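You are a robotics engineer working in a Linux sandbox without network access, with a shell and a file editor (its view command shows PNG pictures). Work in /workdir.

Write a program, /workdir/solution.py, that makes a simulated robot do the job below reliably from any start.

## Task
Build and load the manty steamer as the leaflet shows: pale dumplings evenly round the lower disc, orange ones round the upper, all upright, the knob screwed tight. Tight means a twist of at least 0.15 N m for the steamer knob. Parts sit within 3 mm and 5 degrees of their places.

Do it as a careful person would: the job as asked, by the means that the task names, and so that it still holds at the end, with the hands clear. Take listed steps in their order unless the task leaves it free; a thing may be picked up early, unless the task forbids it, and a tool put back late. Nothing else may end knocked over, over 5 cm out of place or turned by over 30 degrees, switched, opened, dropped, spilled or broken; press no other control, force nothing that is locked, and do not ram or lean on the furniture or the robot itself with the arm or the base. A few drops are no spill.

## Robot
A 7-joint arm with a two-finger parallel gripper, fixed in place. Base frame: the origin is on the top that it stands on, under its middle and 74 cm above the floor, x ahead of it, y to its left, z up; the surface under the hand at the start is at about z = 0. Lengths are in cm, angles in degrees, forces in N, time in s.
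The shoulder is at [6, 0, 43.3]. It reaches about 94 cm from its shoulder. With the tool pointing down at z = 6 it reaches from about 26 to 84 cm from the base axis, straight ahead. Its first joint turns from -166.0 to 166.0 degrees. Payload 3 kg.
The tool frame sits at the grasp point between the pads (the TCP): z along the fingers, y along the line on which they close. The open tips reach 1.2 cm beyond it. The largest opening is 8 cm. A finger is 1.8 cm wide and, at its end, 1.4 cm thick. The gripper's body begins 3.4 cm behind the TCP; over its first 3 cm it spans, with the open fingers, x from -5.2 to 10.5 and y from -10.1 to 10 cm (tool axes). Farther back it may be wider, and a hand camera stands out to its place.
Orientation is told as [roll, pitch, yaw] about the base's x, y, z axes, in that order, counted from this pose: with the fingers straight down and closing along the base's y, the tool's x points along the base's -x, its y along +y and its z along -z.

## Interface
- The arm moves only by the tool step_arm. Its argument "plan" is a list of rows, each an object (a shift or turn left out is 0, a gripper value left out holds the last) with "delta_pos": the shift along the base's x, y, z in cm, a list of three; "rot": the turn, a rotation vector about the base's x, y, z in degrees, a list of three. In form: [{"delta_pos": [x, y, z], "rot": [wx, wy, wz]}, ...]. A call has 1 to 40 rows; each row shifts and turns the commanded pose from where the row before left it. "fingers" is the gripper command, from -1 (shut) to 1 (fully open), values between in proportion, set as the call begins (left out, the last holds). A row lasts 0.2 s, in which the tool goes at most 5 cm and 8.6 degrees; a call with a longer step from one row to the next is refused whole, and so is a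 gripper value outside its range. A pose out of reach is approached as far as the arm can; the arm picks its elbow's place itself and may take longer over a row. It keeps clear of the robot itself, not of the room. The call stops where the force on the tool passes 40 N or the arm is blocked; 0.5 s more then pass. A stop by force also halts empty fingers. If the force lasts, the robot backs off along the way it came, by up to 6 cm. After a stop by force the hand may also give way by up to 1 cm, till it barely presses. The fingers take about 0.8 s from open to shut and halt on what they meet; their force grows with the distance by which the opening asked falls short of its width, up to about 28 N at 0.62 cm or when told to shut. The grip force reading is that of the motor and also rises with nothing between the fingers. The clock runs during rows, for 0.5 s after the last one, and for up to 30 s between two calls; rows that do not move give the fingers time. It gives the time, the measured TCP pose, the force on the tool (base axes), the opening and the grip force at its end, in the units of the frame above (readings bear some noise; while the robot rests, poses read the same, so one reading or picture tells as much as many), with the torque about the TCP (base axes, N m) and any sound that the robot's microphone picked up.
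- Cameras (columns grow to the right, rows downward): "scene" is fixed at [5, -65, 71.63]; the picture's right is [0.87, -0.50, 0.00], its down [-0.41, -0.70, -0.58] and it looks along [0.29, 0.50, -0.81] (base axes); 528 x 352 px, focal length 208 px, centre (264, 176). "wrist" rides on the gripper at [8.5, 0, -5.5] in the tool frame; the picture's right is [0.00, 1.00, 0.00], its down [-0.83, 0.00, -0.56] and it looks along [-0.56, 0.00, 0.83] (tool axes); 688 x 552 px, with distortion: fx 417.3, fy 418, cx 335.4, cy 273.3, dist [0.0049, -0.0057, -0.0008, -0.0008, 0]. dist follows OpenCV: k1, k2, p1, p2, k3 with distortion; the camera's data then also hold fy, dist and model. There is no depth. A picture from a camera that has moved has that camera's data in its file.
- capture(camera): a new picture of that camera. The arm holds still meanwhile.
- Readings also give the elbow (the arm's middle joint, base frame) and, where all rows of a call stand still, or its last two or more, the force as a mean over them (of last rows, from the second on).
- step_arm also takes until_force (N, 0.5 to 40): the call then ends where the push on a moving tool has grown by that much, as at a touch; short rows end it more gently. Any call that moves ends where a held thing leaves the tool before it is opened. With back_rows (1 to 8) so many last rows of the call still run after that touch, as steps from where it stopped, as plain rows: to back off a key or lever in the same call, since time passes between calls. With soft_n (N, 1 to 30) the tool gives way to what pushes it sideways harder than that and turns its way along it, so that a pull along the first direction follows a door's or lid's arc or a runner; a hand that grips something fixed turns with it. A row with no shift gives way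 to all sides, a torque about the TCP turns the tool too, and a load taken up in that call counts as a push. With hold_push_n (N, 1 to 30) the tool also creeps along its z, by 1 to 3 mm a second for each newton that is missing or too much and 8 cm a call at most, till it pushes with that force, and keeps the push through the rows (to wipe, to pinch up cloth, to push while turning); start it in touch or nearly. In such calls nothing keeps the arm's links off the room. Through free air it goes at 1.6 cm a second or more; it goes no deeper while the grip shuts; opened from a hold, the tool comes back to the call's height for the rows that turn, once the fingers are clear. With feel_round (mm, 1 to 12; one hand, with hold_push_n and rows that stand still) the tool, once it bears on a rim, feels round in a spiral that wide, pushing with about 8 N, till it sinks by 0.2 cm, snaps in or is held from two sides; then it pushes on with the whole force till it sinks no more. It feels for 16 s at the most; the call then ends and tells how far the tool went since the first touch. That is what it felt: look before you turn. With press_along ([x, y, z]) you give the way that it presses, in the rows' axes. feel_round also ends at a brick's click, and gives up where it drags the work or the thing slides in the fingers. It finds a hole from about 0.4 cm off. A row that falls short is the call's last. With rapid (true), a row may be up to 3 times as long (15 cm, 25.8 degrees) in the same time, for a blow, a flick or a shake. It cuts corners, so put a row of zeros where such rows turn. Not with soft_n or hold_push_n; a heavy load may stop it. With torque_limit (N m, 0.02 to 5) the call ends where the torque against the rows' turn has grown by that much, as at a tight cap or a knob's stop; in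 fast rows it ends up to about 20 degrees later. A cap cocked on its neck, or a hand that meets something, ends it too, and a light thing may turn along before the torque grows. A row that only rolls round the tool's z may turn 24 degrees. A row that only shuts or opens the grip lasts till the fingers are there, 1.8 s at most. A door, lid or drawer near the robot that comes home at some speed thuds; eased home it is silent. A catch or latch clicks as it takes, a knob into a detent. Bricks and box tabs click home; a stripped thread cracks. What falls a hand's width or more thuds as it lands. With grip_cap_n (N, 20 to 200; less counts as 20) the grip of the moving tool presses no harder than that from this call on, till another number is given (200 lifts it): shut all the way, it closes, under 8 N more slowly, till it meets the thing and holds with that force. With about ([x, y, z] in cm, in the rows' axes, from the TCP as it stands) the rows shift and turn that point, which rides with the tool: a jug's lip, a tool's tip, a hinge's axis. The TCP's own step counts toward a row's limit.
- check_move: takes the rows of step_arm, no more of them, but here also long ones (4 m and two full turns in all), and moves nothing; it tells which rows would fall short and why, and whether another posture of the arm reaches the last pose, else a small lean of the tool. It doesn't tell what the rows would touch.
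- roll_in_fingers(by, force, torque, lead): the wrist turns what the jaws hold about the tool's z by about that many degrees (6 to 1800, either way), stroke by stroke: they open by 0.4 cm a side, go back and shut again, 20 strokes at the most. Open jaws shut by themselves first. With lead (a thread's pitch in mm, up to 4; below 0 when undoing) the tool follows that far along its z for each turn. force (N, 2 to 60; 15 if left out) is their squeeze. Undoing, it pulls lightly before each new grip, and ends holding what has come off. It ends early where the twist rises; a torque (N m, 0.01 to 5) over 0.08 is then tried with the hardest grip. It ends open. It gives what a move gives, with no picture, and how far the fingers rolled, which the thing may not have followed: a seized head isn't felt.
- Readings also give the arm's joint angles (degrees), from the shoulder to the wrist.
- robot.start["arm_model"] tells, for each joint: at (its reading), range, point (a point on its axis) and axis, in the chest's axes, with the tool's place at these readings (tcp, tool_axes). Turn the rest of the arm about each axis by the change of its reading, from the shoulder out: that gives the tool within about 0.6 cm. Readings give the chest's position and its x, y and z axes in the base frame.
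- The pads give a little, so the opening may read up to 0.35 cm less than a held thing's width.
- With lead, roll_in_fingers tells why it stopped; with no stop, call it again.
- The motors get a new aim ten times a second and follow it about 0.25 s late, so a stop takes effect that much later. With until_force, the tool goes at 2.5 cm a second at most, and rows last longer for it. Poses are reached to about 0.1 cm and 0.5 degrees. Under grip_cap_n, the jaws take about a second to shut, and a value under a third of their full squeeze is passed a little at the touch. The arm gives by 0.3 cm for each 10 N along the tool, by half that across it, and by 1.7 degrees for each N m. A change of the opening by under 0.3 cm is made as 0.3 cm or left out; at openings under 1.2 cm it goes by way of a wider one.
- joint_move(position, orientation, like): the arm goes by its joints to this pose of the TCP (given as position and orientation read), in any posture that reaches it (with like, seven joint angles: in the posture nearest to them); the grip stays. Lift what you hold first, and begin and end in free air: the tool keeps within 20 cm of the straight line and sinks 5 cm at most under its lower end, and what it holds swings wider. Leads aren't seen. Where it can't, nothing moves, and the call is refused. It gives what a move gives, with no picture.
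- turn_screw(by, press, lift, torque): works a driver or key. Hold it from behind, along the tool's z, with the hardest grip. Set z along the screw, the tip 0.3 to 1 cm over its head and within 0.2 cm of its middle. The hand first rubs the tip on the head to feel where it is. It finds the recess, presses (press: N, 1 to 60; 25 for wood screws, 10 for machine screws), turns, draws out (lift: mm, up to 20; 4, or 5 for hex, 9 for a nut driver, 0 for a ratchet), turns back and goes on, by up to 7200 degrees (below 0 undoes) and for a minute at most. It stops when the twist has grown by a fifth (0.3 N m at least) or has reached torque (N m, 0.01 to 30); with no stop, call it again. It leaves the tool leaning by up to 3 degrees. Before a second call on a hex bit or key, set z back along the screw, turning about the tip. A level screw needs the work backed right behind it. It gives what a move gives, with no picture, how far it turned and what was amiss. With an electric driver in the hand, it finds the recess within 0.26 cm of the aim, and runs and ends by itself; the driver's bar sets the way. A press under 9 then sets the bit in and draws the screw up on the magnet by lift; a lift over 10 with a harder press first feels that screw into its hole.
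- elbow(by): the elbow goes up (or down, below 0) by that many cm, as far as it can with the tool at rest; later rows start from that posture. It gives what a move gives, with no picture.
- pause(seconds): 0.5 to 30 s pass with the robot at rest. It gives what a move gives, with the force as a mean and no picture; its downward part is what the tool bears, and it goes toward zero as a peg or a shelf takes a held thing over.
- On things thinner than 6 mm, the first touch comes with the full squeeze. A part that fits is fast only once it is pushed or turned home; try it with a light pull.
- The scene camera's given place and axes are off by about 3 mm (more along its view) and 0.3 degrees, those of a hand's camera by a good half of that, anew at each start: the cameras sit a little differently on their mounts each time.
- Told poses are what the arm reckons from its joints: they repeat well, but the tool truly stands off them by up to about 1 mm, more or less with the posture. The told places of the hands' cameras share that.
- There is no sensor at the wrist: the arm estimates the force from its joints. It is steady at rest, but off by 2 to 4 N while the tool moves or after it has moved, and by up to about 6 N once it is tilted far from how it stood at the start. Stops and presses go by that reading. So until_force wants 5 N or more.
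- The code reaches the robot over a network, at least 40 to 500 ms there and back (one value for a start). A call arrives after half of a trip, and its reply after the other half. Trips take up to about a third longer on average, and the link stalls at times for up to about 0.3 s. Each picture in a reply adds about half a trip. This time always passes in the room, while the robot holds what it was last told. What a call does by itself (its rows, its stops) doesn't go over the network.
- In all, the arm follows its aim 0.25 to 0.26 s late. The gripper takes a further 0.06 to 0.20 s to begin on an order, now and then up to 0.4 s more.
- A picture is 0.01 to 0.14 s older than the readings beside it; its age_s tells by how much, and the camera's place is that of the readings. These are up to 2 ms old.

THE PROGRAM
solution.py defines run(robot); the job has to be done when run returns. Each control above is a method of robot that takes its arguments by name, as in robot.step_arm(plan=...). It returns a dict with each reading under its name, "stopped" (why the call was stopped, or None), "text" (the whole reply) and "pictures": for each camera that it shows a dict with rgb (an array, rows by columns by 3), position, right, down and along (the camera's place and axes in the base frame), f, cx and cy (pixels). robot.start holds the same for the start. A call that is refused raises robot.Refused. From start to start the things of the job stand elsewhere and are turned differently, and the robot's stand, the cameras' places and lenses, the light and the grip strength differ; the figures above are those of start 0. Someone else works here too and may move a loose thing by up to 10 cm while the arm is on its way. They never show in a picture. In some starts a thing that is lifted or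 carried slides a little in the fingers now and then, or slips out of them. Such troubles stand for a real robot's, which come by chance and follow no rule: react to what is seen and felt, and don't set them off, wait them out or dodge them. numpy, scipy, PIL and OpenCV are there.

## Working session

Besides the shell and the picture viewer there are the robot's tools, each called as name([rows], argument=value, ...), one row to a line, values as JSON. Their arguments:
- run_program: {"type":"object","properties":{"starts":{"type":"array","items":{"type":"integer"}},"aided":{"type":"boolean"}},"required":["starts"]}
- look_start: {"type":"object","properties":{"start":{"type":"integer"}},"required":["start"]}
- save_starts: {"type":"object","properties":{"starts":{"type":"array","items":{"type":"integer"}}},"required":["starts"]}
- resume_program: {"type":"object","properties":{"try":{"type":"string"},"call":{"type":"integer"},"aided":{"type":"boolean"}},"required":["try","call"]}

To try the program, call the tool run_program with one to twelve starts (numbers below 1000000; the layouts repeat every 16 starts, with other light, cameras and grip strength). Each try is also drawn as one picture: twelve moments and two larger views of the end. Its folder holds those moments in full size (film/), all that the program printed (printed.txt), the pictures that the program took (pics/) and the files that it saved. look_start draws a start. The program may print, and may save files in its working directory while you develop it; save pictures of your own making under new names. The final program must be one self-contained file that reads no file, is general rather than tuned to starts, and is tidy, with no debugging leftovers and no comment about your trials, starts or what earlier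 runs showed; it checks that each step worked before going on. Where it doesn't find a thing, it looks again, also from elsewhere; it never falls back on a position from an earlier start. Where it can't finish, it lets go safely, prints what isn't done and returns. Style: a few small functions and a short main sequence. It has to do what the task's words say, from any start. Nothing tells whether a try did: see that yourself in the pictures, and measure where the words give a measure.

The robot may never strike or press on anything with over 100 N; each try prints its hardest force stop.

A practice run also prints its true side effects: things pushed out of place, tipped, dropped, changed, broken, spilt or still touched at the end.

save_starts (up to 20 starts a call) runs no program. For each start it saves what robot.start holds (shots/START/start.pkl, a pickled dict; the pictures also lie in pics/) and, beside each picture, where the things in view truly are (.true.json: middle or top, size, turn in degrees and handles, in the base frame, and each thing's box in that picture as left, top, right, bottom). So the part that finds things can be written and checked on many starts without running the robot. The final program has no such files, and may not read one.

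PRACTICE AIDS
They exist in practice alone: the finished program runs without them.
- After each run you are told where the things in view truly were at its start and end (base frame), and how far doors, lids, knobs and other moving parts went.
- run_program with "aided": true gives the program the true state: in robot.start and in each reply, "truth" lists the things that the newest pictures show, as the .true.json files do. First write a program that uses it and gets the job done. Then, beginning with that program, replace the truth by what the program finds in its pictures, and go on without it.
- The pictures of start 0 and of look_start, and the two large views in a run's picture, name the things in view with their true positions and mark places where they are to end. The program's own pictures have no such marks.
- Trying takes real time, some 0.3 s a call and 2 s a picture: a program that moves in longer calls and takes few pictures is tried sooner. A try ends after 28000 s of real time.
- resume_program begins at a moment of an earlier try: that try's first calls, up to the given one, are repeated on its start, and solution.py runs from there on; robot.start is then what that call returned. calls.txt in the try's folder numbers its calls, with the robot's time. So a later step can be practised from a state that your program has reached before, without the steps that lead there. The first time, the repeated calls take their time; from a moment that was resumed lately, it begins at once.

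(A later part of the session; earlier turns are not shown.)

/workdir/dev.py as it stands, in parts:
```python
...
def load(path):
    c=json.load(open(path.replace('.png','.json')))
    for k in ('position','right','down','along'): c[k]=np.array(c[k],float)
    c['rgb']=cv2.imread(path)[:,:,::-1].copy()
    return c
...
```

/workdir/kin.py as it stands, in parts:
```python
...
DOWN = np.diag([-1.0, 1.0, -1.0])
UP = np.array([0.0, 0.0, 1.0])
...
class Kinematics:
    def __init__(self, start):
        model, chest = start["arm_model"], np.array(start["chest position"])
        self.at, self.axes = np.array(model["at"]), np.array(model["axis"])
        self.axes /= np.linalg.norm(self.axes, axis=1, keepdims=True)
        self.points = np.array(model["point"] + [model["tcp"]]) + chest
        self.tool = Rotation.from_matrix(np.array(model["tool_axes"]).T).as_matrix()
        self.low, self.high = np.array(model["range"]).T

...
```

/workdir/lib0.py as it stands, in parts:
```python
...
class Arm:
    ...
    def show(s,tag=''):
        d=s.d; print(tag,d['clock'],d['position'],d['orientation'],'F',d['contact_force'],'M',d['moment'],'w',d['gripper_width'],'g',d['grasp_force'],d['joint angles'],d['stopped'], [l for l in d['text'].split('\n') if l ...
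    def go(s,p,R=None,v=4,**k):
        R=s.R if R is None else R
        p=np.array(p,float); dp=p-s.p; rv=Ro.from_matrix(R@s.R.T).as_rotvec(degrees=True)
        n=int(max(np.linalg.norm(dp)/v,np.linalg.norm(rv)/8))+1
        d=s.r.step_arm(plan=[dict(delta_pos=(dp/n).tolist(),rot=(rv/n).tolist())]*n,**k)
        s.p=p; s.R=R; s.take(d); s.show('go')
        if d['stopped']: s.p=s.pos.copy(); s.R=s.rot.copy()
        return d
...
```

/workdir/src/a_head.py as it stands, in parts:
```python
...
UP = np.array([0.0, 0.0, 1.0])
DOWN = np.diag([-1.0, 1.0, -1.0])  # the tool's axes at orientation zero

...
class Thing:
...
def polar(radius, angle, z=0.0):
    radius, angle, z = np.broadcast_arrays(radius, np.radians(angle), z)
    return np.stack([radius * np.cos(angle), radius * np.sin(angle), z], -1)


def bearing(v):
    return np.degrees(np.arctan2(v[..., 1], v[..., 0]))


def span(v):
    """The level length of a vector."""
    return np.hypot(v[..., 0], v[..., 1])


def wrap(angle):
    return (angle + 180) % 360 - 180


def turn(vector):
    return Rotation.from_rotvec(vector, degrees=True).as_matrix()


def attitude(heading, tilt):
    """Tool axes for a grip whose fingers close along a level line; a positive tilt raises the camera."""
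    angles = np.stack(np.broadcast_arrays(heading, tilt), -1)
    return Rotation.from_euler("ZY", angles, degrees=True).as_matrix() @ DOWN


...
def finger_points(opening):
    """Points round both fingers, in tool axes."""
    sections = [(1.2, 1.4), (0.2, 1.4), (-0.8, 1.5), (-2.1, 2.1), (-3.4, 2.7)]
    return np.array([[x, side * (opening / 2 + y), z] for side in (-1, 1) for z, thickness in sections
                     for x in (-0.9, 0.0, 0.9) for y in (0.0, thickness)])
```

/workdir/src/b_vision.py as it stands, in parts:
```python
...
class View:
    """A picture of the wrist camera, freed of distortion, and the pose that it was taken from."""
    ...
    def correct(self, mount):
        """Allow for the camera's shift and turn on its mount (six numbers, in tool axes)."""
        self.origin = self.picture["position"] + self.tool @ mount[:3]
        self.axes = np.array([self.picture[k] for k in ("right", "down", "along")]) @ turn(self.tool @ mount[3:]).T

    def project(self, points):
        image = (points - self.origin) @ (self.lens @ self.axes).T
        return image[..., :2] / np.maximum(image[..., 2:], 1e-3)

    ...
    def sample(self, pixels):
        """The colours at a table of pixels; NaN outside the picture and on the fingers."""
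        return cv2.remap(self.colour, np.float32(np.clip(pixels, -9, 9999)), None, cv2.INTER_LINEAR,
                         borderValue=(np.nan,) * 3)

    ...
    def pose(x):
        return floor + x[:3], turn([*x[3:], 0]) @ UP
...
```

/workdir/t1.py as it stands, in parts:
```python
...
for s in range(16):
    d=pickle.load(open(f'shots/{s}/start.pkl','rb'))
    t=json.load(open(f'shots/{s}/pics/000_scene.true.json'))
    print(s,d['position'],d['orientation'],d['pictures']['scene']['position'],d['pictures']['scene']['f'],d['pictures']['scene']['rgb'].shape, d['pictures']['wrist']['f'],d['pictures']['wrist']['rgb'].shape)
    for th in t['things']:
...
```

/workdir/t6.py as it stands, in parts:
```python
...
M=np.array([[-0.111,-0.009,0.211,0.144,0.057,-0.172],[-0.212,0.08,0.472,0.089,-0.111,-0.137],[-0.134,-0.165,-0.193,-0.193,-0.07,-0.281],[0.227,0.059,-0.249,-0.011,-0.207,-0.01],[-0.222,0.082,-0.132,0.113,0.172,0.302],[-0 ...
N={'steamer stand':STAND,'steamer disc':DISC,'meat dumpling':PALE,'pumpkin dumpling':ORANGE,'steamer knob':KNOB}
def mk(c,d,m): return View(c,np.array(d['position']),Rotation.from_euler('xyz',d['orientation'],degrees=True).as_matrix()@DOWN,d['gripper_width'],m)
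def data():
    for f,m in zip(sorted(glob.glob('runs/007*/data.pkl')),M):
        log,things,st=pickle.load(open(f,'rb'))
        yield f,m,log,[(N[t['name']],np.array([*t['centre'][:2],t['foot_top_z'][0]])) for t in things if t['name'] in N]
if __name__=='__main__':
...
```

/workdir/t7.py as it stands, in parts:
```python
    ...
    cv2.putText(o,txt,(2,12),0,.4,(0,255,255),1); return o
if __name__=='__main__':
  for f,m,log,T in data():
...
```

View /workdir/v/a.png

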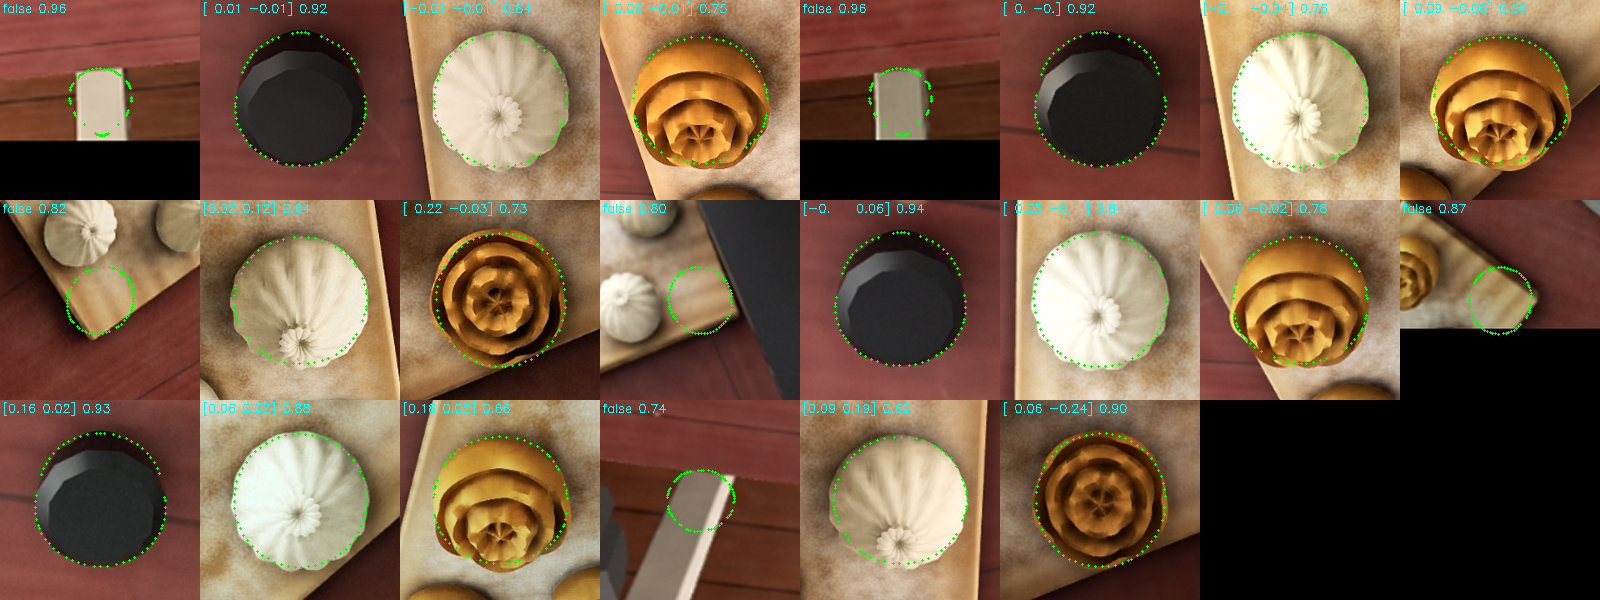

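```bash
cd /workdir && cat > src/c_arm.py <<'E'
# ---------------------------------------------------------------- the arm

class Setback(Exception):
    """A step did not go as planned."""


class Kinematics:
    """The arm's model; every method takes a batch of postures or poses."""

    def __init__(self, start):
        model = start["arm_model"]
        self.at = np.array(model["at"])
        self.axes = np.array(model["axis"]) / np.linalg.norm(model["axis"], axis=1, keepdims=True)
        self.points = np.array(model["point"] + [model["tcp"]]) + start["chest position"]
        self.tool = Rotation.from_matrix(np.transpose(model["tool_axes"])).as_matrix()
        self.low, self.high = np.transpose(model["range"])
        self.shoulder = self.points[0]

    def forward(self, q):
        """The joints' points followed by the TCP, the joints' axes, and the tool's axes."""
        frame = np.broadcast_to(np.eye(3), (len(q), 3, 3))
        points, axes = [np.broadcast_to(self.shoulder, (len(q), 3))], []
        for j in range(7):
            axes.append(frame @ self.axes[j])
            frame = frame @ turn((q[:, j, None] - self.at[j]) * self.axes[j])
            points.append(points[-1] + frame @ (self.points[j + 1] - self.points[j]))
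        return np.stack(points, 1), np.stack(axes, 1), frame @ self.tool

    def solve(self, tcp, tool, q, rounds, elbow_up=0.0):
        """Postures near q for these poses, and whether they reach them."""
        for left in range(rounds, -1, -1):
            points, axes, now = self.forward(q)
            error = np.c_[(tcp - points[:, 7]) / 30, Rotation.from_matrix(tool @ now.swapaxes(1, 2)).as_rotvec()]
            if not left:
                return q, np.linalg.norm(error, axis=1) < 0.003
            effect = np.concatenate([np.cross(axes, points[:, 7:] - points[:, :7]) / 30, axes], 2)
            used = (2 * q - self.low - self.high) / (self.high - self.low)
            step = -(0.15 * used ** 9 + elbow_up * used * [0, 0, 0.3, 0, 0.05, 0, 0]) * (left > 4)
            damping = (3e-4 + 0.05 * (error ** 2).sum(1))[:, None, None] * np.eye(6)
            rest = error[..., None] - effect.swapaxes(1, 2) @ step[..., None]
            step = step + (effect @ np.linalg.solve(effect.swapaxes(1, 2) @ effect + damping, rest))[..., 0]
            step /= np.maximum(1, np.abs(step).max(1, keepdims=True) / 0.4)
            q = np.clip(q + np.degrees(step), self.low + 2, self.high - 2)

    def posture(self, tcp, tool):
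        """Postures with the elbow up for these poses, and whether they reach them."""
        q = np.tile([0.0, 25, 0, 115, 0, 35, 0], (len(tool), 1))
        q[:, 0] = bearing(tcp - 20 * tool[:, :, 2] - self.shoulder)
        q[:, 6] = wrap(q[:, 0] - bearing(tool[:, :, 1]) + 135) - 45
        return self.solve(tcp, tool, q, 35, elbow_up=1.0)

    def margin(self, q):
        return np.minimum(q - self.low, self.high - q).min(-1)


class Arm:
    """The robot's controls, in absolute poses."""

    def __init__(self, robot):
        self.robot, self.model = robot, Kinematics(robot.start)
        self.mount = np.zeros(6)
        self.note(robot.start)

    def note(self, reply):
        self.reply, self.tcp, self.opening = reply, np.array(reply["position"]), reply["gripper_width"]
        self.tool = Rotation.from_euler("xyz", reply["orientation"], degrees=True).as_matrix() @ DOWN
        self.q = np.array(reply["joint angles"])
        return reply["stopped"]

    def follow(self, tcps, tools, speed=3.5, **options):
        """Glide through these poses at up to so many cm a row; tells why it was stopped, or None."""
        tcps, tools = np.vstack([self.tcp, tcps]), Rotation.from_matrix(np.concatenate([[self.tool], tools]))
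        rows = np.maximum(np.linalg.norm(np.diff(tcps, axis=0), axis=1) / speed,
                          np.degrees((tools[1:] * tools[:-1].inv()).magnitude()) / 7.5)
        marks = np.r_[0, np.cumsum(rows + 1e-6)]
        for begin, end in zip(*[np.linspace(0, marks[-1], int(marks[-1] / 24) + 2)[k:] for k in (0, 1)]):
            s = np.linspace(0, 1, int(1.5 * (end - begin)) + 4)
            s = np.clip(begin + (end - begin) * s * s * (3 - 2 * s), 0, marks[-1])
            shifts = np.diff([np.interp(s, marks, column) for column in tcps.T]).T
            turned = Slerp(marks, tools)(s)
            turns = (turned[1:] * turned[:-1].inv()).as_rotvec(degrees=True)
            plan = [{"delta_pos": shift.tolist(), "rot": rot.tolist()} for shift, rot in zip(shifts, turns)]
            if self.note(self.robot.step_arm(plan=plan, **options)):
                return self.reply["stopped"]
        return None

    def move(self, tcp, tool=None, **options):
        return self.follow([tcp], [self.tool if tool is None else tool], **options)

    def go(self, tcps, tools, **options):
        """Like follow, for a way that has to be gone to its end."""
        stopped = self.follow(np.reshape(tcps, (-1, 3)), np.reshape(tools, (-1, 3, 3)), **options)
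        if stopped or np.linalg.norm(self.tcp - np.reshape(tcps, (-1, 3))[-1]) > 1.0:
            raise Setback(stopped or "the arm fell short")

    def settle(self, tcp, tool):
        """Take out what a move has left of the way to a pose."""
        for _ in range(3):
            if np.linalg.norm(tcp - self.tcp) < 0.04 and np.abs(tool - self.tool).max() < 0.004:
                break
            self.go(tcp, tool, speed=1.0)

    def swing(self, tcp, tool, q):
        """Go by the joints to a pose high over the table."""
        orientation = Rotation.from_matrix(tool @ DOWN).as_euler("xyz", degrees=True)
        try:
            stopped = self.note(self.robot.joint_move(position=tcp.tolist(), orientation=orientation.tolist(),
                                                      like=q.tolist()))
        except self.robot.Refused as refusal:
            stopped = str(refusal)
        if stopped:
            raise Setback(stopped)

    def fingers(self, opening, cap=20):
        for _ in range(2):
            self.note(self.robot.step_arm(plan=[{}] * 4, fingers=opening / 4 - 1, grip_cap_n=cap))

    def look(self):
        picture = self.robot.capture(camera="wrist")["pictures"]["wrist"]
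        return View(picture, self.tcp, self.tool, self.opening, self.mount)


E
cat > src/d_plan.py <<'E'
# ---------------------------------------------------------------- finding a way

def box_points(low, high):
    """Points on a box's faces."""
    ticks = [np.linspace(a, b, int((b - a) / 1.4) + 2) for a, b in zip(low, high)]
    points = np.stack(np.meshgrid(*ticks), -1).reshape(-1, 3)
    return points[((points == low) | (points == high)).any(1)]


HAND = np.vstack([  # in tool axes: the palm, the box on its back, the camera, its stalk and the flange
    box_points((-2.05, -10.1, -9.8), (2.05, 10.1, -3.4)),
    box_points((-5.2, -1.6, -8.2), (-3.0, 1.6, -4.8)),
    box_points((-1.2, -1.3, -2.35), (1.2, 1.3, 0.0)) @ turn([0, -34, 0]).T + [8.25, 0, -5.65],
    np.linspace((3.0, 0, -8.5), (7.0, 0, -7.0), 4),
    polar(4.4, np.arange(0, 360, 20), -10.7)])
WRIST = np.array([[0, 0, -14.5, 4.6], [0, 0, -20, 4.6], [0, 0, -25, 4.6], [-4.4, -4.4, -13.4, 2.9]])  # balls
PLATE = np.array([[-19.0, -13.0, 7.0], [14.5, 21.5, 10.0]])  # that the arm stands on
COLUMN = np.array([[6.0, 0.0, 0.0, 7.3, 50.0], [-1.0, 0.0, 0.0, 10.0, 24.0]])  # the arm's foot, as tubes
MAP_CORNER, MAP_SIZE = np.array([-70, -130]), (200, 260)
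HOVER = 7.0  # how far before a grip the hand stops to look
HIGH = 32.0  # from this height up the hand is clear of everything on the table
GATE = 14.0  # a load goes round the rod at this distance


class Table:
    """What is known of the table: its things, and how far each spot is from anything tall."""

    def __init__(self):
        self.things = []
        self.room = np.full(MAP_SIZE, 99.0)

    def all(self, kind):
        return [thing for thing in self.things if thing.kind is kind]

    def map_tall_things(self, views):
        """Whatever hides the reddish table or floor in every view, and is no part, counts as tall."""
        cells = np.dstack([*(np.indices(MAP_SIZE) + MAP_CORNER[:, None, None]), np.zeros(MAP_SIZE)])
        redness = np.fmax.reduce([view.sample(view.project(cells))[..., 1] for view in views])
        tall = (redness < 0.22) & ((cells[..., 0] > PLATE[1, 0] + 1) | (np.abs(cells[..., 1]) > 32))
        for thing in self.things:
            tall &= span(cells - thing.at) > max(thing.kind.profile)[0] + 3
        tall = cv2.morphologyEx(np.uint8(tall), cv2.MORPH_CLOSE, np.ones((3, 3), np.uint8))
        tall = cv2.morphologyEx(tall, cv2.MORPH_OPEN, np.ones((7, 7), np.uint8))
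        self.room = np.minimum(cv2.distanceTransform(1 - tall, cv2.DIST_L2, 5), 99)

    def distance(self, points, without=None):
        """From each point to the nearest obstacle but the table top."""
        cell = np.clip(np.int32(points[..., :2] - MAP_CORNER + 0.5), 0, np.subtract(MAP_SIZE, 1))
        nearest = self.room[cell[..., 0], cell[..., 1]] - 1.0
        beyond = np.maximum(PLATE[0] - points, points - PLATE[1])
        nearest = np.minimum(nearest, np.linalg.norm(np.maximum(beyond, 0), axis=-1))
        tubes = [(*thing.at[:2], inner, outer, thing.at[2] + height) for thing in self.things
                 for inner, outer, height in thing.kind.solids if thing is not without or inner]
        for x, y, inner, outer, top in tubes:
            low = points[..., 2] < top + 4
            radius, z = span(points[low] - [x, y, 0]), points[low][:, 2]
            aside = np.maximum(np.maximum(radius - outer, inner - radius), 0)
            nearest[low] = np.minimum(nearest[low], np.hypot(aside, np.maximum(z - top, 0)))
        return nearest

    def clearance(self, model, q, opening, thing=None, floor=BOARD_TOP):
        """The least room round the fingers, hand and forearm in each posture, not counting the thing."""
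        joints, axes, tool = model.forward(q)

        def placed(points):
            return joints[:, 7:] + points @ tool.swapaxes(1, 2)
        elbow, wrist = joints[:, 3:4], joints[:, 4:5]
        body = np.concatenate([placed(HAND), placed(WRIST[:, :3]), wrist + axes[:, 5:6] * [[-4], [4]],
                               wrist + (elbow - wrist) * [[0.2], [0.4]]], 1)
        radii = np.r_[np.zeros(len(HAND)), WRIST[:, 3], [6.0] * 4]
        room = np.minimum(self.distance(body, thing), body[..., 2] - floor)
        for x, y, _, radius, top in COLUMN:
            room = np.minimum(room, np.maximum(span(body - [x, y, 0]) - radius, body[..., 2] - top))
        fingers = self.distance(placed(finger_points(opening)), thing) + 0.3
        return np.minimum((room - radii).min(1), fingers.min(1))


@dataclass
class Route:
    """A way to take a thing and set it down; the tool's axes are given for both ends."""
    take: np.ndarray
    put: np.ndarray
    spin: float  # about the vertical, between the two
    level: float  # of the thing's foot on the way
    posture: np.ndarray  # at the high pose before the grip


def grip_point(kind, foot, tool):
    """Where the TCP holds a thing: as low as the fingertips allow."""
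    tips = 1.2 * np.abs(tool[..., 2, 2]) + 0.9 * np.abs(tool[..., 2, 0])
    return foot + np.maximum(kind.grip_height, tips + 0.3)[..., None] * UP


def high_point(model, tcp, tool):
    """A place high over this one where the arm is at ease with the tool held that way."""
    wrist = tcp - 20 * tool[..., 2] - model.shoulder
    outward = np.clip(span(wrist), 40, 58) - span(wrist)
    return tcp * [1, 1, 0] + polar(outward, bearing(wrist), HIGH)


def carry_way(start, goal, rod, level):
    """Places of a load's foot, from over the start to over the goal; a goal beside the rod is met from outside."""
    corners = [start, goal]
    if 1 < span(goal - rod) < GATE and span(goal - start) > 3:
        first = bearing(start - rod)
        corners[1:1] = rod + polar(GATE, first + np.linspace(0, wrap(bearing(goal - rod) - first), 9))
    marks = np.r_[0, np.cumsum(span(np.diff(corners, axis=0)) + 1e-6)]
    along = np.linspace(0, marks[-1], 21)
    return np.stack([np.interp(along, marks, np.array(corners)[:, k]) for k in (0, 1)] + [along * 0 + level], -1)


def carry_tools(tool, spin):
    """The tool's axes along a carry; the spin is over before the last stretch."""
    return turn(np.minimum(np.linspace(0, 1.15, 21), 1)[:, None] * spin * UP) @ tool


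def strain(model, q, reached, clearance):
    """A cost for postures that are cramped or near a joint's limit; infinite for those that won't do."""
    cost = 6 * np.maximum(2.0 - clearance, 0) ** 2 + (np.maximum(16 - model.margin(q), 0) / 5) ** 2
    cost += (np.maximum(42 - q[:, 3], 0) / 5) ** 2 + (q[:, 2] / 60) ** 2
    return np.where(reached & (clearance > 0.45), cost, np.inf)


def rate_grips(model, table, thing, foot, tools):
    """The postures that hold the thing with its foot at this place, and their costs."""
    q, reached = model.posture(grip_point(thing.kind, foot, tools), tools)
    clearance = np.zeros(len(q))
    clearance[reached] = table.clearance(model, q[reached], thing.kind.opening, thing, max(foot[2], BOARD_TOP))
    return q, strain(model, q, reached, clearance)


def rate_way(model, table, thing, q, tcps, tools):
    """Track some ways, each from its posture: the last postures and the worst cost on each way."""
    worst = np.zeros(len(q))
    for tcp, tool in zip(tcps.swapaxes(0, 1), tools.swapaxes(0, 1)):
        q, reached = model.solve(tcp, tool, q, 6)
        worst = np.maximum(worst, strain(model, q, reached, table.clearance(model, q, thing.kind.opening, thing)))
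    return q, worst


def rate_exit(model, table, thing, q, foot, tools):
    """Rate the way between a grip and the high pose."""
    grips = grip_point(thing.kind, foot, tools)
    hovers = grips - HOVER * tools[:, :, 2]
    way = np.concatenate([np.linspace(grips, hovers, 4)[1:], np.linspace(hovers, high_point(model, hovers, tools), 6)])
    return rate_way(model, table, thing, q, way.swapaxes(0, 1), np.repeat(tools[:, None], len(way), 1))


def lift_point(kind, foot, tool):
    """Where a thing's foot is brought first: a little up, and back along the tool from under what overhangs."""
    return foot - 2.5 * tool[..., 2] + UP


def plan_route(model, table, thing, goal, tilts, level):
    """The easiest route that brings a thing's foot to the goal, over at least this level; None if there is none."""
    kind, rod = thing.kind, table.all(STAND)[0].at
    heading, tilt = (a.ravel() for a in np.meshgrid(np.arange(0, 360, 7.5), tilts))
    tools = attitude(heading, tilt)
    q_take, cost_take = rate_grips(model, table, thing, thing.at, tools)
    q_put, cost_put = rate_grips(model, table, thing, goal, tools)
    cost = cost_take[:, None] + cost_put + (np.abs(tilt) / 15)[:, None] + np.abs(q_take[:, None] - q_put).sum(-1) / 100
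    cost[tilt[:, None] != tilt] = np.inf
    order = np.argsort(cost, axis=None)[:np.isfinite(cost).sum()]
    for batch, extra in [(order[:30], 0), (order[:30], 5), (order[30:330:5], 0), (order[:600:10], 10)]:
        if not len(batch):
            continue
        take, put = np.unravel_index(batch, cost.shape)
        by_joints = (q_put[put] - q_take[take]) @ [1, 0, 1, 0, 0, 0, -1]
        spin = by_joints + wrap(heading[put] - heading[take] - by_joints)
        lifts = lift_point(kind, thing.at, tools[take])
        feet = np.array([[lift, *carry_way(lift, goal, rod, level + extra), goal + 2 * UP, goal] for lift in lifts])
        held = np.array([carry_tools(tool, s)[[0, *range(21), -1, -1]] for tool, s in zip(tools[take], spin)])
        posture, way_in = rate_exit(model, table, thing, q_take[take], thing.at, tools[take])
        q, carrying = rate_way(model, table, thing, q_take[take], grip_point(kind, feet, held), held)
        _, way_out = rate_exit(model, table, thing, q, goal, tools[put])
        total = cost[take, put] + way_in + carrying + way_out
        best = total.argmin()
        if np.isfinite(total[best]):
            return Route(tools[take[best]], tools[put[best]], spin[best], level + extra, posture[best])
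    return None


E
cat > t8.py <<'E'
import pickle,glob,time,sys,json
exec(''.join(open(f).read() for f in sorted(glob.glob('src/[abcd]_*.py'))))
np.set_printoptions(precision=1,suppress=True,linewidth=170)
N={'steamer stand':STAND,'steamer disc':DISC,'meat dumpling':PALE,'pumpkin dumpling':ORANGE,'steamer knob':KNOB}
def desc(r):
    if r is None: return 'NONE'
    t=np.degrees(np.arcsin(r.take[2,0])); return f"t{t:.0f}h{wrap(bearing(r.take[:,1])-90):.0f}s{r.spin:.0f}l{r.level:.0f}"
if __name__=='__main__':
  for s in map(int,sys.argv[1:]):
    d=pickle.load(open(f'shots/{s}/start.pkl','rb')); model=Kinematics(d); t0=time.time()
    T=Table(); T.things=[Thing(N[t['name']],np.array([*t['centre'][:2],t['foot_top_z'][0]])) for t in json.load(open(f'shots/{s}/pics/000_scene.true.json'))['things'] if t['name'] in N]
    rod=T.all(STAND)[0].at; out=[]
    pale=np.mean([t.at for t in T.all(PALE)],0)
    discs=sorted(T.all(DISC),key=lambda t:span(t.at-pale))
    for disc,kind,z,tl in ((discs[0],PALE,2.2,[52,56]),(discs[1],ORANGE,7.8,[-20,-10,0,10,20,30,40,50])):
        r=plan_route(model,T,disc,rod+z*UP,tl,16); out.append('D:'+desc(r)); disc.at=rod+z*UP
        slots=list(rod+polar(RING,bearing(rod-model.shoulder)+72*np.arange(5),z+.6))
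        ds=sorted(T.all(kind),key=lambda t:span(t.at-model.shoulder)); slots.sort(key=lambda p:-span(p-model.shoulder))
        for t,g in sorted(zip(ds,slots),key=lambda x:abs(span(x[0].at-model.shoulder)-50)):
            r=plan_route(model,T,t,g,[-30,-20,-10,0,10,20,30,37,44],max(6.8,z+2.4)); out.append(desc(r)); t.at=g
    r=plan_route(model,T,T.all(KNOB)[0],rod+14.8*UP,[0],16); out.append('K:'+desc(r))
    print(s,' '.join(out),round(time.time()-t0))
E
(python3 t8.py 0 1 2 3 4 5 6 7 & python3 t8.py 8 9 10 11 12 13 14 15; wait)
```

```text
0 D:t56h-67s-45l16 t-10h82s-68l7 t-10h-150s90l7 t-10h-150s15l7 t-20h142s-52l7 t37h-52s30l7 D:t50h-142s38l16 t10h-15s-8l10 t10h-75s-23l10 t0h-15s67l10 t-10h-60s8l10 t30h128s-292l10 K:t0h82s23l16 9
1 D:t56h-67s-30l16 t-10h90s-75l7 t-10h-150s90l7 t-20h120s-23l7 t37h30s15l7 t37h-45s30l7 D:t50h-150s45l16 t10h-38s23l10 t20h-172s232l10 t10h-105s7l10 t20h98s37l10 t-20h0s15l10 K:t0h68s15l16 8
2 D:t56h-22s-38l16 t-20h158s-90l7 t-20h-105s90l7 t37h-15s-23l7 t37h45s53l7 NONE D:t50h-90s38l16 t10h45s-15l10 t10h0s105l10 t10h-98s52l10 t10h150s30l10 t30h-180s-292l10 K:t0h-52s22l16 9
3 D:t56h-15s-45l16 t-20h135s-75l7 t-10h-142s-232l7 t-20h-135s-82l7 t37h60s30l7 t-30h-165s15l7 D:t50h-112s52l16 t10h15s15l10 t10h105s0l10 t20h-128s75l10 t20h142s38l10 t-20h30s30l10 K:t0h105s15l16 8
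4 D:t56h-8s-38l16 t-10h128s-68l7 t-10h-60s45l7 t-20h172s-30l7 t44h90s-0l7 t37h0s30l7 D:t50h-105s52l16 t10h15s15l10 t10h150s-45l10 t20h-120s68l10 t10h135s38l10 t-10h38s22l10 K:t0h142s23l16 7
5 D:t56h-60s-45l16 t-20h82s-67l7 t-10h-142s82l7 t44h-52s-30l7 t37h22s23l7 t-30h165s-7l7 D:t50h-142s37l16 t10h-30s7l10 t0h-68s120l10 t20h-172s75l10 t20h105s30l10 t30h135s-300l10 K:t0h45s23l16 7
6 D:t56h-75s-30l16 t-20h75s-60l7 t-10h-98s38l7 t-10h-158s23l7 t-10h142s-52l7 t-20h135s22l7 D:t50h-150s45l16 t10h-38s15l10 t10h-98s0l10 t0h-22s75l10 t20h105s23l10 t30h120s-285l10 K:t0h-75s22l16 8
7 D:t56h-83s30l16 t-20h-172s-82l7 t-10h0s-112l7 t20h53s15l7 t-10h135s-105l12 t-10h-158s-30l7 D:t50h-15s38l16 t37h-60s-82l10 t37h-120s248l10 t20h-60s-7l10 t30h-52s113l10 t37h-60s52l10 K:NONE 9
8 D:t56h-67s-38l16 t-10h75s-60l7 t-10h-158s98l7 t-10h128s-38l7 t37h53s-8l7 t37h-52s30l7 D:t50h-165s60l16 t10h-30s8l10 t0h-68s120l10 t20h-172s75l10 t10h98s30l10 t-20h-68s83l10 K:t0h-98s22l16 9
9 D:t56h-15s-38l16 t-20h142s-75l7 t-10h-158s-210l7 t-20h-135s-82l7 t44h82s8l7 t-30h-165s15l7 D:t50h-112s52l16 t10h8s22l10 t10h-15s120l10 t0h-52s7l10 t-20h-52s53l10 t-10h30s38l10 K:t0h-30s22l16 8
10 D:t56h-30s7l16 t44h172s-278l12 t44h90s60l12 t-10h120s-210l7 t-20h-172s-52l7 t-10h-105s-52l7 D:t50h30s30l16 t30h-30s-83l10 t37h-120s270l10 t30h-38s120l10 t37h-75s30l10 t37h-30s52l10 K:NONE 11
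11 D:t56h-75s-30l16 t-10h68s-52l7 t-10h-105s45l7 t-10h105s-15l7 t37h38s8l7 t-20h135s23l7 D:t50h-128s30l16 t10h-30s8l10 t0h8s45l10 t20h-165s68l10 t10h120s7l10 t20h142s52l10 K:t0h-112s30l16 9
12 D:t56h-67s-30l16 t-20h53s-38l7 t-10h-120s60l7 t-20h105s-7l7 t37h30s15l7 t-20h150s7l7 D:t50h-135s30l16 t10h-8s-15l10 t0h-45s98l10 t20h-158s60l10 t10h98s30l10 t30h128s-292l10 K:t0h38s15l16 8
13 D:t56h-75s-30l16 t-20h98s-82l7 t-10h-128s68l7 t-20h98s-0l7 t37h30s15l7 t-20h142s15l7 D:t50h-165s60l16 t10h-45s23l10 t0h-8s60l10 t20h-172s75l10 t-30h-52s-0l15 NONE K:t0h-60s15l16 8
14 D:t56h-15s-45l16 t-20h158s-90l7 t-20h-52s37l7 t-30h-150s-68l7 t37h60s30l7 t44h8s-8l12 D:t50h-105s52l16 t10h38s-8l10 t10h-8s113l10 t10h-105s60l10 t10h150s30l10 t30h172s-285l10 K:t0h-15s22l16 8
15 D:t56h-22s-30l16 t-10h-30s22l7 t-10h-180s-112l7 t-20h165s-22l7 t37h75s15l7 t37h8s23l7 D:t50h128s-22l16 t10h15s15l10 t10h-30s135l10 t0h-68s23l10 t-10h-15s75l10 t20h142s30l10 K:t0h-45s23l16 8
```

```bash
cd /workdir && ls -la . src && cat src/a_head.py src/b_vision.py
```

```text
.:
total 88
drwxr-xr-x  8 agent agent 4096 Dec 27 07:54 .
drwxr-xr-x 22 root  root  4096 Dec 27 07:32 ..
-rw-r--r--  1 agent agent 2102 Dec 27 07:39 dev.py
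-rw-r--r--  1 agent agent 2682 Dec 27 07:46 kin.py
-rw-r--r--  1 agent agent 2001 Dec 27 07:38 lib0.py
-rw-r--r--  1 agent agent  907 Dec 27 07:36 mont.py
drwxr-xr-x  2 agent agent 4096 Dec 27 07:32 pics
drwxr-xr-x 13 agent agent 4096 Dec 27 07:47 runs
drwxr-xr-x 18 agent agent 4096 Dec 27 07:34 shots
-rw-r--r--  1 agent agent 6327 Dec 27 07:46 solution.py
drwxr-xr-x  2 agent agent 4096 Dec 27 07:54 src
drwxr-xr-x  3 agent agent 4096 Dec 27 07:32 start0
-rw-r--r--  1 agent agent  967 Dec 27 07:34 t1.py
-rw-r--r--  1 agent agent  446 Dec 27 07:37 t2.py
-rw-r--r--  1 agent agent  650 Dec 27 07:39 t3.py
-rw-r--r--  1 agent agent 1664 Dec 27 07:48 t4.py
-rw-r--r--  1 agent agent 2905 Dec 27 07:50 t5.py
-rw-r--r--  1 agent agent 1539 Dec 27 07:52 t6.py
-rw-r--r--  1 agent agent 1758 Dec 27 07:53 t7.py
-rw-r--r--  1 agent agent 1674 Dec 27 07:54 t8.py
drwxr-xr-x  2 agent agent 4096 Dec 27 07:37 v

src:
total 40
drwxr-xr-x 2 agent agent 4096 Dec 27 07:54 .
drwxr-xr-x 8 agent agent 4096 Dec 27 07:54 ..
-rw-r--r-- 1 agent agent 3673 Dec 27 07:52 a_head.py
-rw-r--r-- 1 agent agent 7139 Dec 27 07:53 b_vision.py
-rw-r--r-- 1 agent agent 6234 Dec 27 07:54 c_arm.py
-rw-r--r-- 1 agent agent 9812 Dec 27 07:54 d_plan.py
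"""Build and load the manty steamer: disc, pale dumplings, disc, orange dumplings, knob.

Lengths are in cm and angles in degrees, in the robot's base frame unless said otherwise.
"""
from dataclasses import dataclass

import cv2
import numpy as np
from scipy.optimize import least_squares
from scipy.spatial.transform import Rotation, Slerp

UP = np.array([0.0, 0.0, 1.0])
DOWN = np.diag([-1.0, 1.0, -1.0])  # the tool's axes at orientation zero


# ---------------------------------------------------------------- the parts

@dataclass(eq=False)
class Kind:
    """A round part. Colours are told as the logarithms of green, red/green and green/blue."""
    name: str
    count: int
    profile: list  # (radius, height) of the circles that span its outline
    solids: list  # (inner radius, outer radius, height) of the tubes that the hand has to miss
    contrast: tuple  # the mix of colours in which it is brighter than its surroundings
    colours: tuple  # the lowest and highest colours inside its outline
    grip_height: float = 0.0
    opening: float = 0.0  # of the fingers, to pass over it
    squeeze: float = 0.0  # the opening asked to hold it


@dataclass(eq=False)
class Thing:
    kind: Kind
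    at: np.ndarray  # the middle of its foot


STEEL = (4.0, -0.2, -0.2), (6.0, 0.25, 0.3)
STAND = Kind("stand", 1, [(8.0, 0.1), (8.0, 0.4)], [(0, 8.0, 0.6), (0, 0.5, 14.8)], (0, -1, 0), STEEL)
DISC = Kind("disc", 2, [(10.0, 0.1), (10.0, 1.2)], [(9.6, 10.0, 1.2), (0, 1.3, 5.6)], (0, -1, 0), STEEL,
            4.5, 5.0, 0.0)
PALE = Kind("pale dumpling", 5, [(2.1, 0.0), (2.45, 0.5), (2.5, 1.1), (2.25, 1.8), (1.6, 2.6), (0.65, 3.6)],
            [(0, 2.55, 2.0), (0, 1.6, 3.7)], (0.7, -2, 0), ((4.3, -0.15, -0.05), (6.0, 0.22, 0.4)), 1.5, 6.2, 4.4)
ORANGE = Kind("orange dumpling", 5, [(2.1, 0.0), (2.45, 0.5), (2.55, 1.2), (2.45, 1.9), (1.8, 2.6), (1.0, 3.1)],
              [(0, 2.55, 3.2)], (0, 0, 1), ((3.3, 0.2, 0.65), (5.6, 0.8, 2.0)), 1.5, 6.2, 4.4)
KNOB = Kind("knob", 1, [(1.2, 0.0), (1.87, 2.0), (1.87, 3.3), (1.55, 3.7)], [(0, 1.9, 3.7)], (-0.4, -1, 0),
            ((0.0, -0.2, -0.3), (4.5, 0.22, 0.3)), 3.0, 5.6, 0.0)

BOARD_TOP = 1.2
COLLAR_TOP = 2.2  # of the stand; the lower disc rests on it
ROD_TOP = 14.8
HUB_HEIGHT = 5.6
DISC_FLOOR = 0.6
HOLE_RINGS = np.array([2.5, 3.838, 5.187, 6.528, 7.873, 8.944])  # radii of a disc's perforations
RING = 6.2  # radius of the circle of dumplings on the leaflet


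def polar(radius, angle, z=0.0):
    radius, angle, z = np.broadcast_arrays(radius, np.radians(angle), z)
    return np.stack([radius * np.cos(angle), radius * np.sin(angle), z], -1)


def bearing(v):
    return np.degrees(np.arctan2(v[..., 1], v[..., 0]))


def span(v):
    """The level length of a vector."""
    return np.hypot(v[..., 0], v[..., 1])


def wrap(angle):
    return (angle + 180) % 360 - 180


def turn(vector):
    return Rotation.from_rotvec(vector, degrees=True).as_matrix()


def attitude(heading, tilt):
    """Tool axes for a grip whose fingers close along a level line; a positive tilt raises the camera."""
    angles = np.stack(np.broadcast_arrays(heading, tilt), -1)
    return Rotation.from_euler("ZY", angles, degrees=True).as_matrix() @ DOWN


def circles(profile, step):
    return np.concatenate([polar(radius, np.arange(0, 360, step), z) for radius, z in profile])


def finger_points(opening):
    """Points round both fingers, in tool axes."""
    sections = [(1.2, 1.4), (0.2, 1.4), (-0.8, 1.5), (-2.1, 2.1), (-3.4, 2.7)]
    return np.array([[x, side * (opening / 2 + y), z] for side in (-1, 1) for z, thickness in sections
                     for x in (-0.9, 0.0, 0.9) for y in (0.0, thickness)])


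# ---------------------------------------------------------------- seeing

class View:
    """A picture of the wrist camera, freed of distortion, and the pose that it was taken from."""

    def __init__(self, picture, tcp, tool, opening, mount):
        self.picture, self.tool = picture, tool
        self.lens = np.array([[picture["f"], 0, picture["cx"]], [0, picture.get("fy", picture["f"]), picture["cy"]],
                              [0, 0, 1.0]])
        rgb = cv2.undistort(np.float32(picture["rgb"]), self.lens, np.array(picture.get("dist", np.zeros(5))))
        red, green, blue = cv2.split(np.log(cv2.GaussianBlur(rgb, (0, 0), 0.8) + 8))
        self.colour = cv2.merge([green, red - green, green - blue])
        self.correct(mount)
        hidden = np.zeros(green.shape, np.uint8)
        for finger in np.split(tcp + finger_points(opening) @ tool.T, 2):
            cv2.fillConvexPoly(hidden, cv2.convexHull(np.int32(self.project(finger))), 1)
        hidden = cv2.dilate(hidden, np.ones((25, 25), np.uint8))
        hidden[:3] = hidden[-3:] = hidden[:, :3] = hidden[:, -3:] = 1
        self.colour[hidden > 0] = np.nan

    def correct(self, mount):
        """Allow for the camera's shift and turn on its mount (six numbers, in tool axes)."""
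        self.origin = self.picture["position"] + self.tool @ mount[:3]
        self.axes = np.array([self.picture[k] for k in ("right", "down", "along")]) @ turn(self.tool @ mount[3:]).T

    def project(self, points):
        image = (points - self.origin) @ (self.lens @ self.axes).T
        return image[..., :2] / np.maximum(image[..., 2:], 1e-3)

    def on_plane(self, pixels, point, normal=UP):
        rays = np.c_[pixels, np.ones(len(pixels))] @ np.linalg.inv(self.lens @ self.axes).T
        return self.origin + rays * ((point - self.origin) @ normal / (rays @ normal))[:, None]

    def sample(self, pixels):
        """The colours at a table of pixels; NaN outside the picture and on the fingers."""
        return cv2.remap(self.colour, np.float32(np.clip(pixels, -9, 9999)), None, cv2.INTER_LINEAR,
                         borderValue=(np.nan,) * 3)

    def holes(self):
        """The pixels of small dark round spots."""
        shade = np.nan_to_num(self.colour[..., 0], nan=0.0)
        dark = cv2.morphologyEx(shade, cv2.MORPH_BLACKHAT, cv2.getStructuringElement(cv2.MORPH_ELLIPSE, (27, 27)))
        _, _, stats, middles = cv2.connectedComponentsWithStats(np.uint8((dark > 0.5) | (shade == 0)))
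        width, height, area = stats[:, 2:].T
        return middles[(area > 10) & (area < 450) & (area > 0.55 * width * height)]


def outline(view, kind, at):
    """Points of the kind's outline, from its foot, and their outward directions in the picture."""
    points = circles(kind.profile, 3)
    outward = polar(1.0, np.arange(0, 360, 6))[:, :2]
    return points[np.argmax(view.project(at + points) @ outward.T, 0)], outward


def edge_score(view, kind, feet):
    """How well the outline is borne out, from 0 to 1, at each of some places close together."""
    points, outward = outline(view, kind, feet.mean(0))
    pixels = view.project(feet[:, None] + points)
    step = (view.sample(pixels - 2.5 * outward) - view.sample(pixels + 2.5 * outward)) @ kind.contrast
    seen = np.isfinite(step).sum(1)
    return np.nansum(np.tanh(step / 0.2), 1) / np.maximum(seen, 0.7 * len(points))


def snap_to_edges(view, kind, at):
    """Shift a place by a few pixels so that the outline lies on the picture's edges."""
    points, outward = outline(view, kind, at)
    pixels, offsets = view.project(at + points), np.arange(-6, 6.1, 0.5)
    across = view.sample(pixels[:, None] + offsets[:, None] * outward[:, None]) @ kind.contrast
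    fall = np.nan_to_num(across[:, :-4] - across[:, 4:])
    weight = np.clip(fall.max(1) / 0.15, 0, 1) * np.isfinite(across).all(1)
    edges = pixels + offsets[2:-2][fall.argmax(1), None] * outward

    def misfit(shift):
        return weight * ((view.project(at + [*shift, 0] + points) - edges) * outward).sum(1)
    return at + [*least_squares(misfit, np.zeros(2), loss="soft_l1").x, 0]


def fit_outline(view, kind, near, reach):
    """The best place for the kind within reach of a guess at the same height, and its score."""
    steps = np.linspace(-reach, reach, 2 * int(reach / 0.12) + 1)
    feet = near + np.stack(np.meshgrid(steps, steps, 0.0), -1).reshape(-1, 3)
    at = snap_to_edges(view, kind, feet[edge_score(view, kind, feet).argmax()])
    inside = view.sample(view.project(at + circles(kind.profile, 15) * [0.6, 0.6, 1])[None])[0]
    inside = inside[np.isfinite(inside[:, 0])]
    lowest, highest = kind.colours
    fitting = ((inside > lowest) & (inside < highest)).all(1)
    return at, edge_score(view, kind, at[None])[0] if len(inside) and fitting.mean() > 0.6 else 0.0


def round_spots(view, kind, level):
    """Rough places all over the picture where something as wide as the kind stands on this level."""
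    radius, height = max(kind.profile)
    cell = 0.25
    steps = np.arange(-70, 70, cell)
    grid = np.stack(np.meshgrid(steps + view.origin[0], steps + view.origin[1], level + height), -1)[:, :, 0]
    flat = cv2.GaussianBlur(view.sample(view.project(grid)) @ np.float32(kind.contrast), (0, 0), 1)
    slope = np.nan_to_num(np.stack(np.gradient(flat)))
    slope /= np.sqrt((slope ** 2).sum(0) + 0.03 ** 2)
    size = int(radius / cell) + 3
    offset = np.mgrid[-size:size + 1, -size:size + 1]
    distance = np.maximum(np.hypot(*offset), 1)
    ring = np.exp(-(distance - radius / cell) ** 2)
    votes = -sum(cv2.filter2D(s, -1, o / distance * ring / ring.sum()) for s, o in zip(slope, offset))
    peaks = (votes > 0.45) & (votes == cv2.dilate(votes, np.ones((9, 9), np.uint8)))
    return grid[peaks] - height * UP


def ring_misfit(view, pixels, floor, normal=UP):
    """How far each spot lies from the nearest ring of holes of a disc whose floor has this middle."""
    radii = np.linalg.norm(view.on_plane(pixels, floor, normal) - floor, axis=1)
    return radii - HOLE_RINGS[np.abs(radii[:, None] - HOLE_RINGS).argmin(1)]


def fit_disc(view, near, reach=1.5):
    """A disc's foot, its axis and the pixels of its holes, from a guess of the foot; None if it isn't there."""
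    pixels = view.holes()
    spots = view.on_plane(pixels, near + DISC_FLOOR * UP)
    steps = np.arange(-reach, reach + 0.01, 0.1)
    floors = near + np.stack(np.meshgrid(steps, steps, DISC_FLOOR), -1).reshape(-1, 3)
    off = np.abs(span(spots - floors[:, None])[..., None] - HOLE_RINGS).min(-1)
    floor = floors[np.exp(-(off / 0.25) ** 2).sum(1).argmax()]

    def pose(x):
        return floor + x[:3], turn([*x[3:], 0]) @ UP
    x = np.zeros(5)
    for slack in (0.15, 0.03):
        x = least_squares(lambda x: ring_misfit(view, pixels, *pose(x)), x, loss="arctan", f_scale=slack).x
    floor, axis = pose(x)
    good = np.abs(ring_misfit(view, pixels, floor, axis)) < 0.04
    on_disc = np.linalg.norm(view.on_plane(pixels, floor, axis) - floor, axis=1) < 9.3
    if good.sum() < max(25, 0.6 * on_disc.sum()):
        return None
    return floor - DISC_FLOOR * axis, axis, pixels[good]
```

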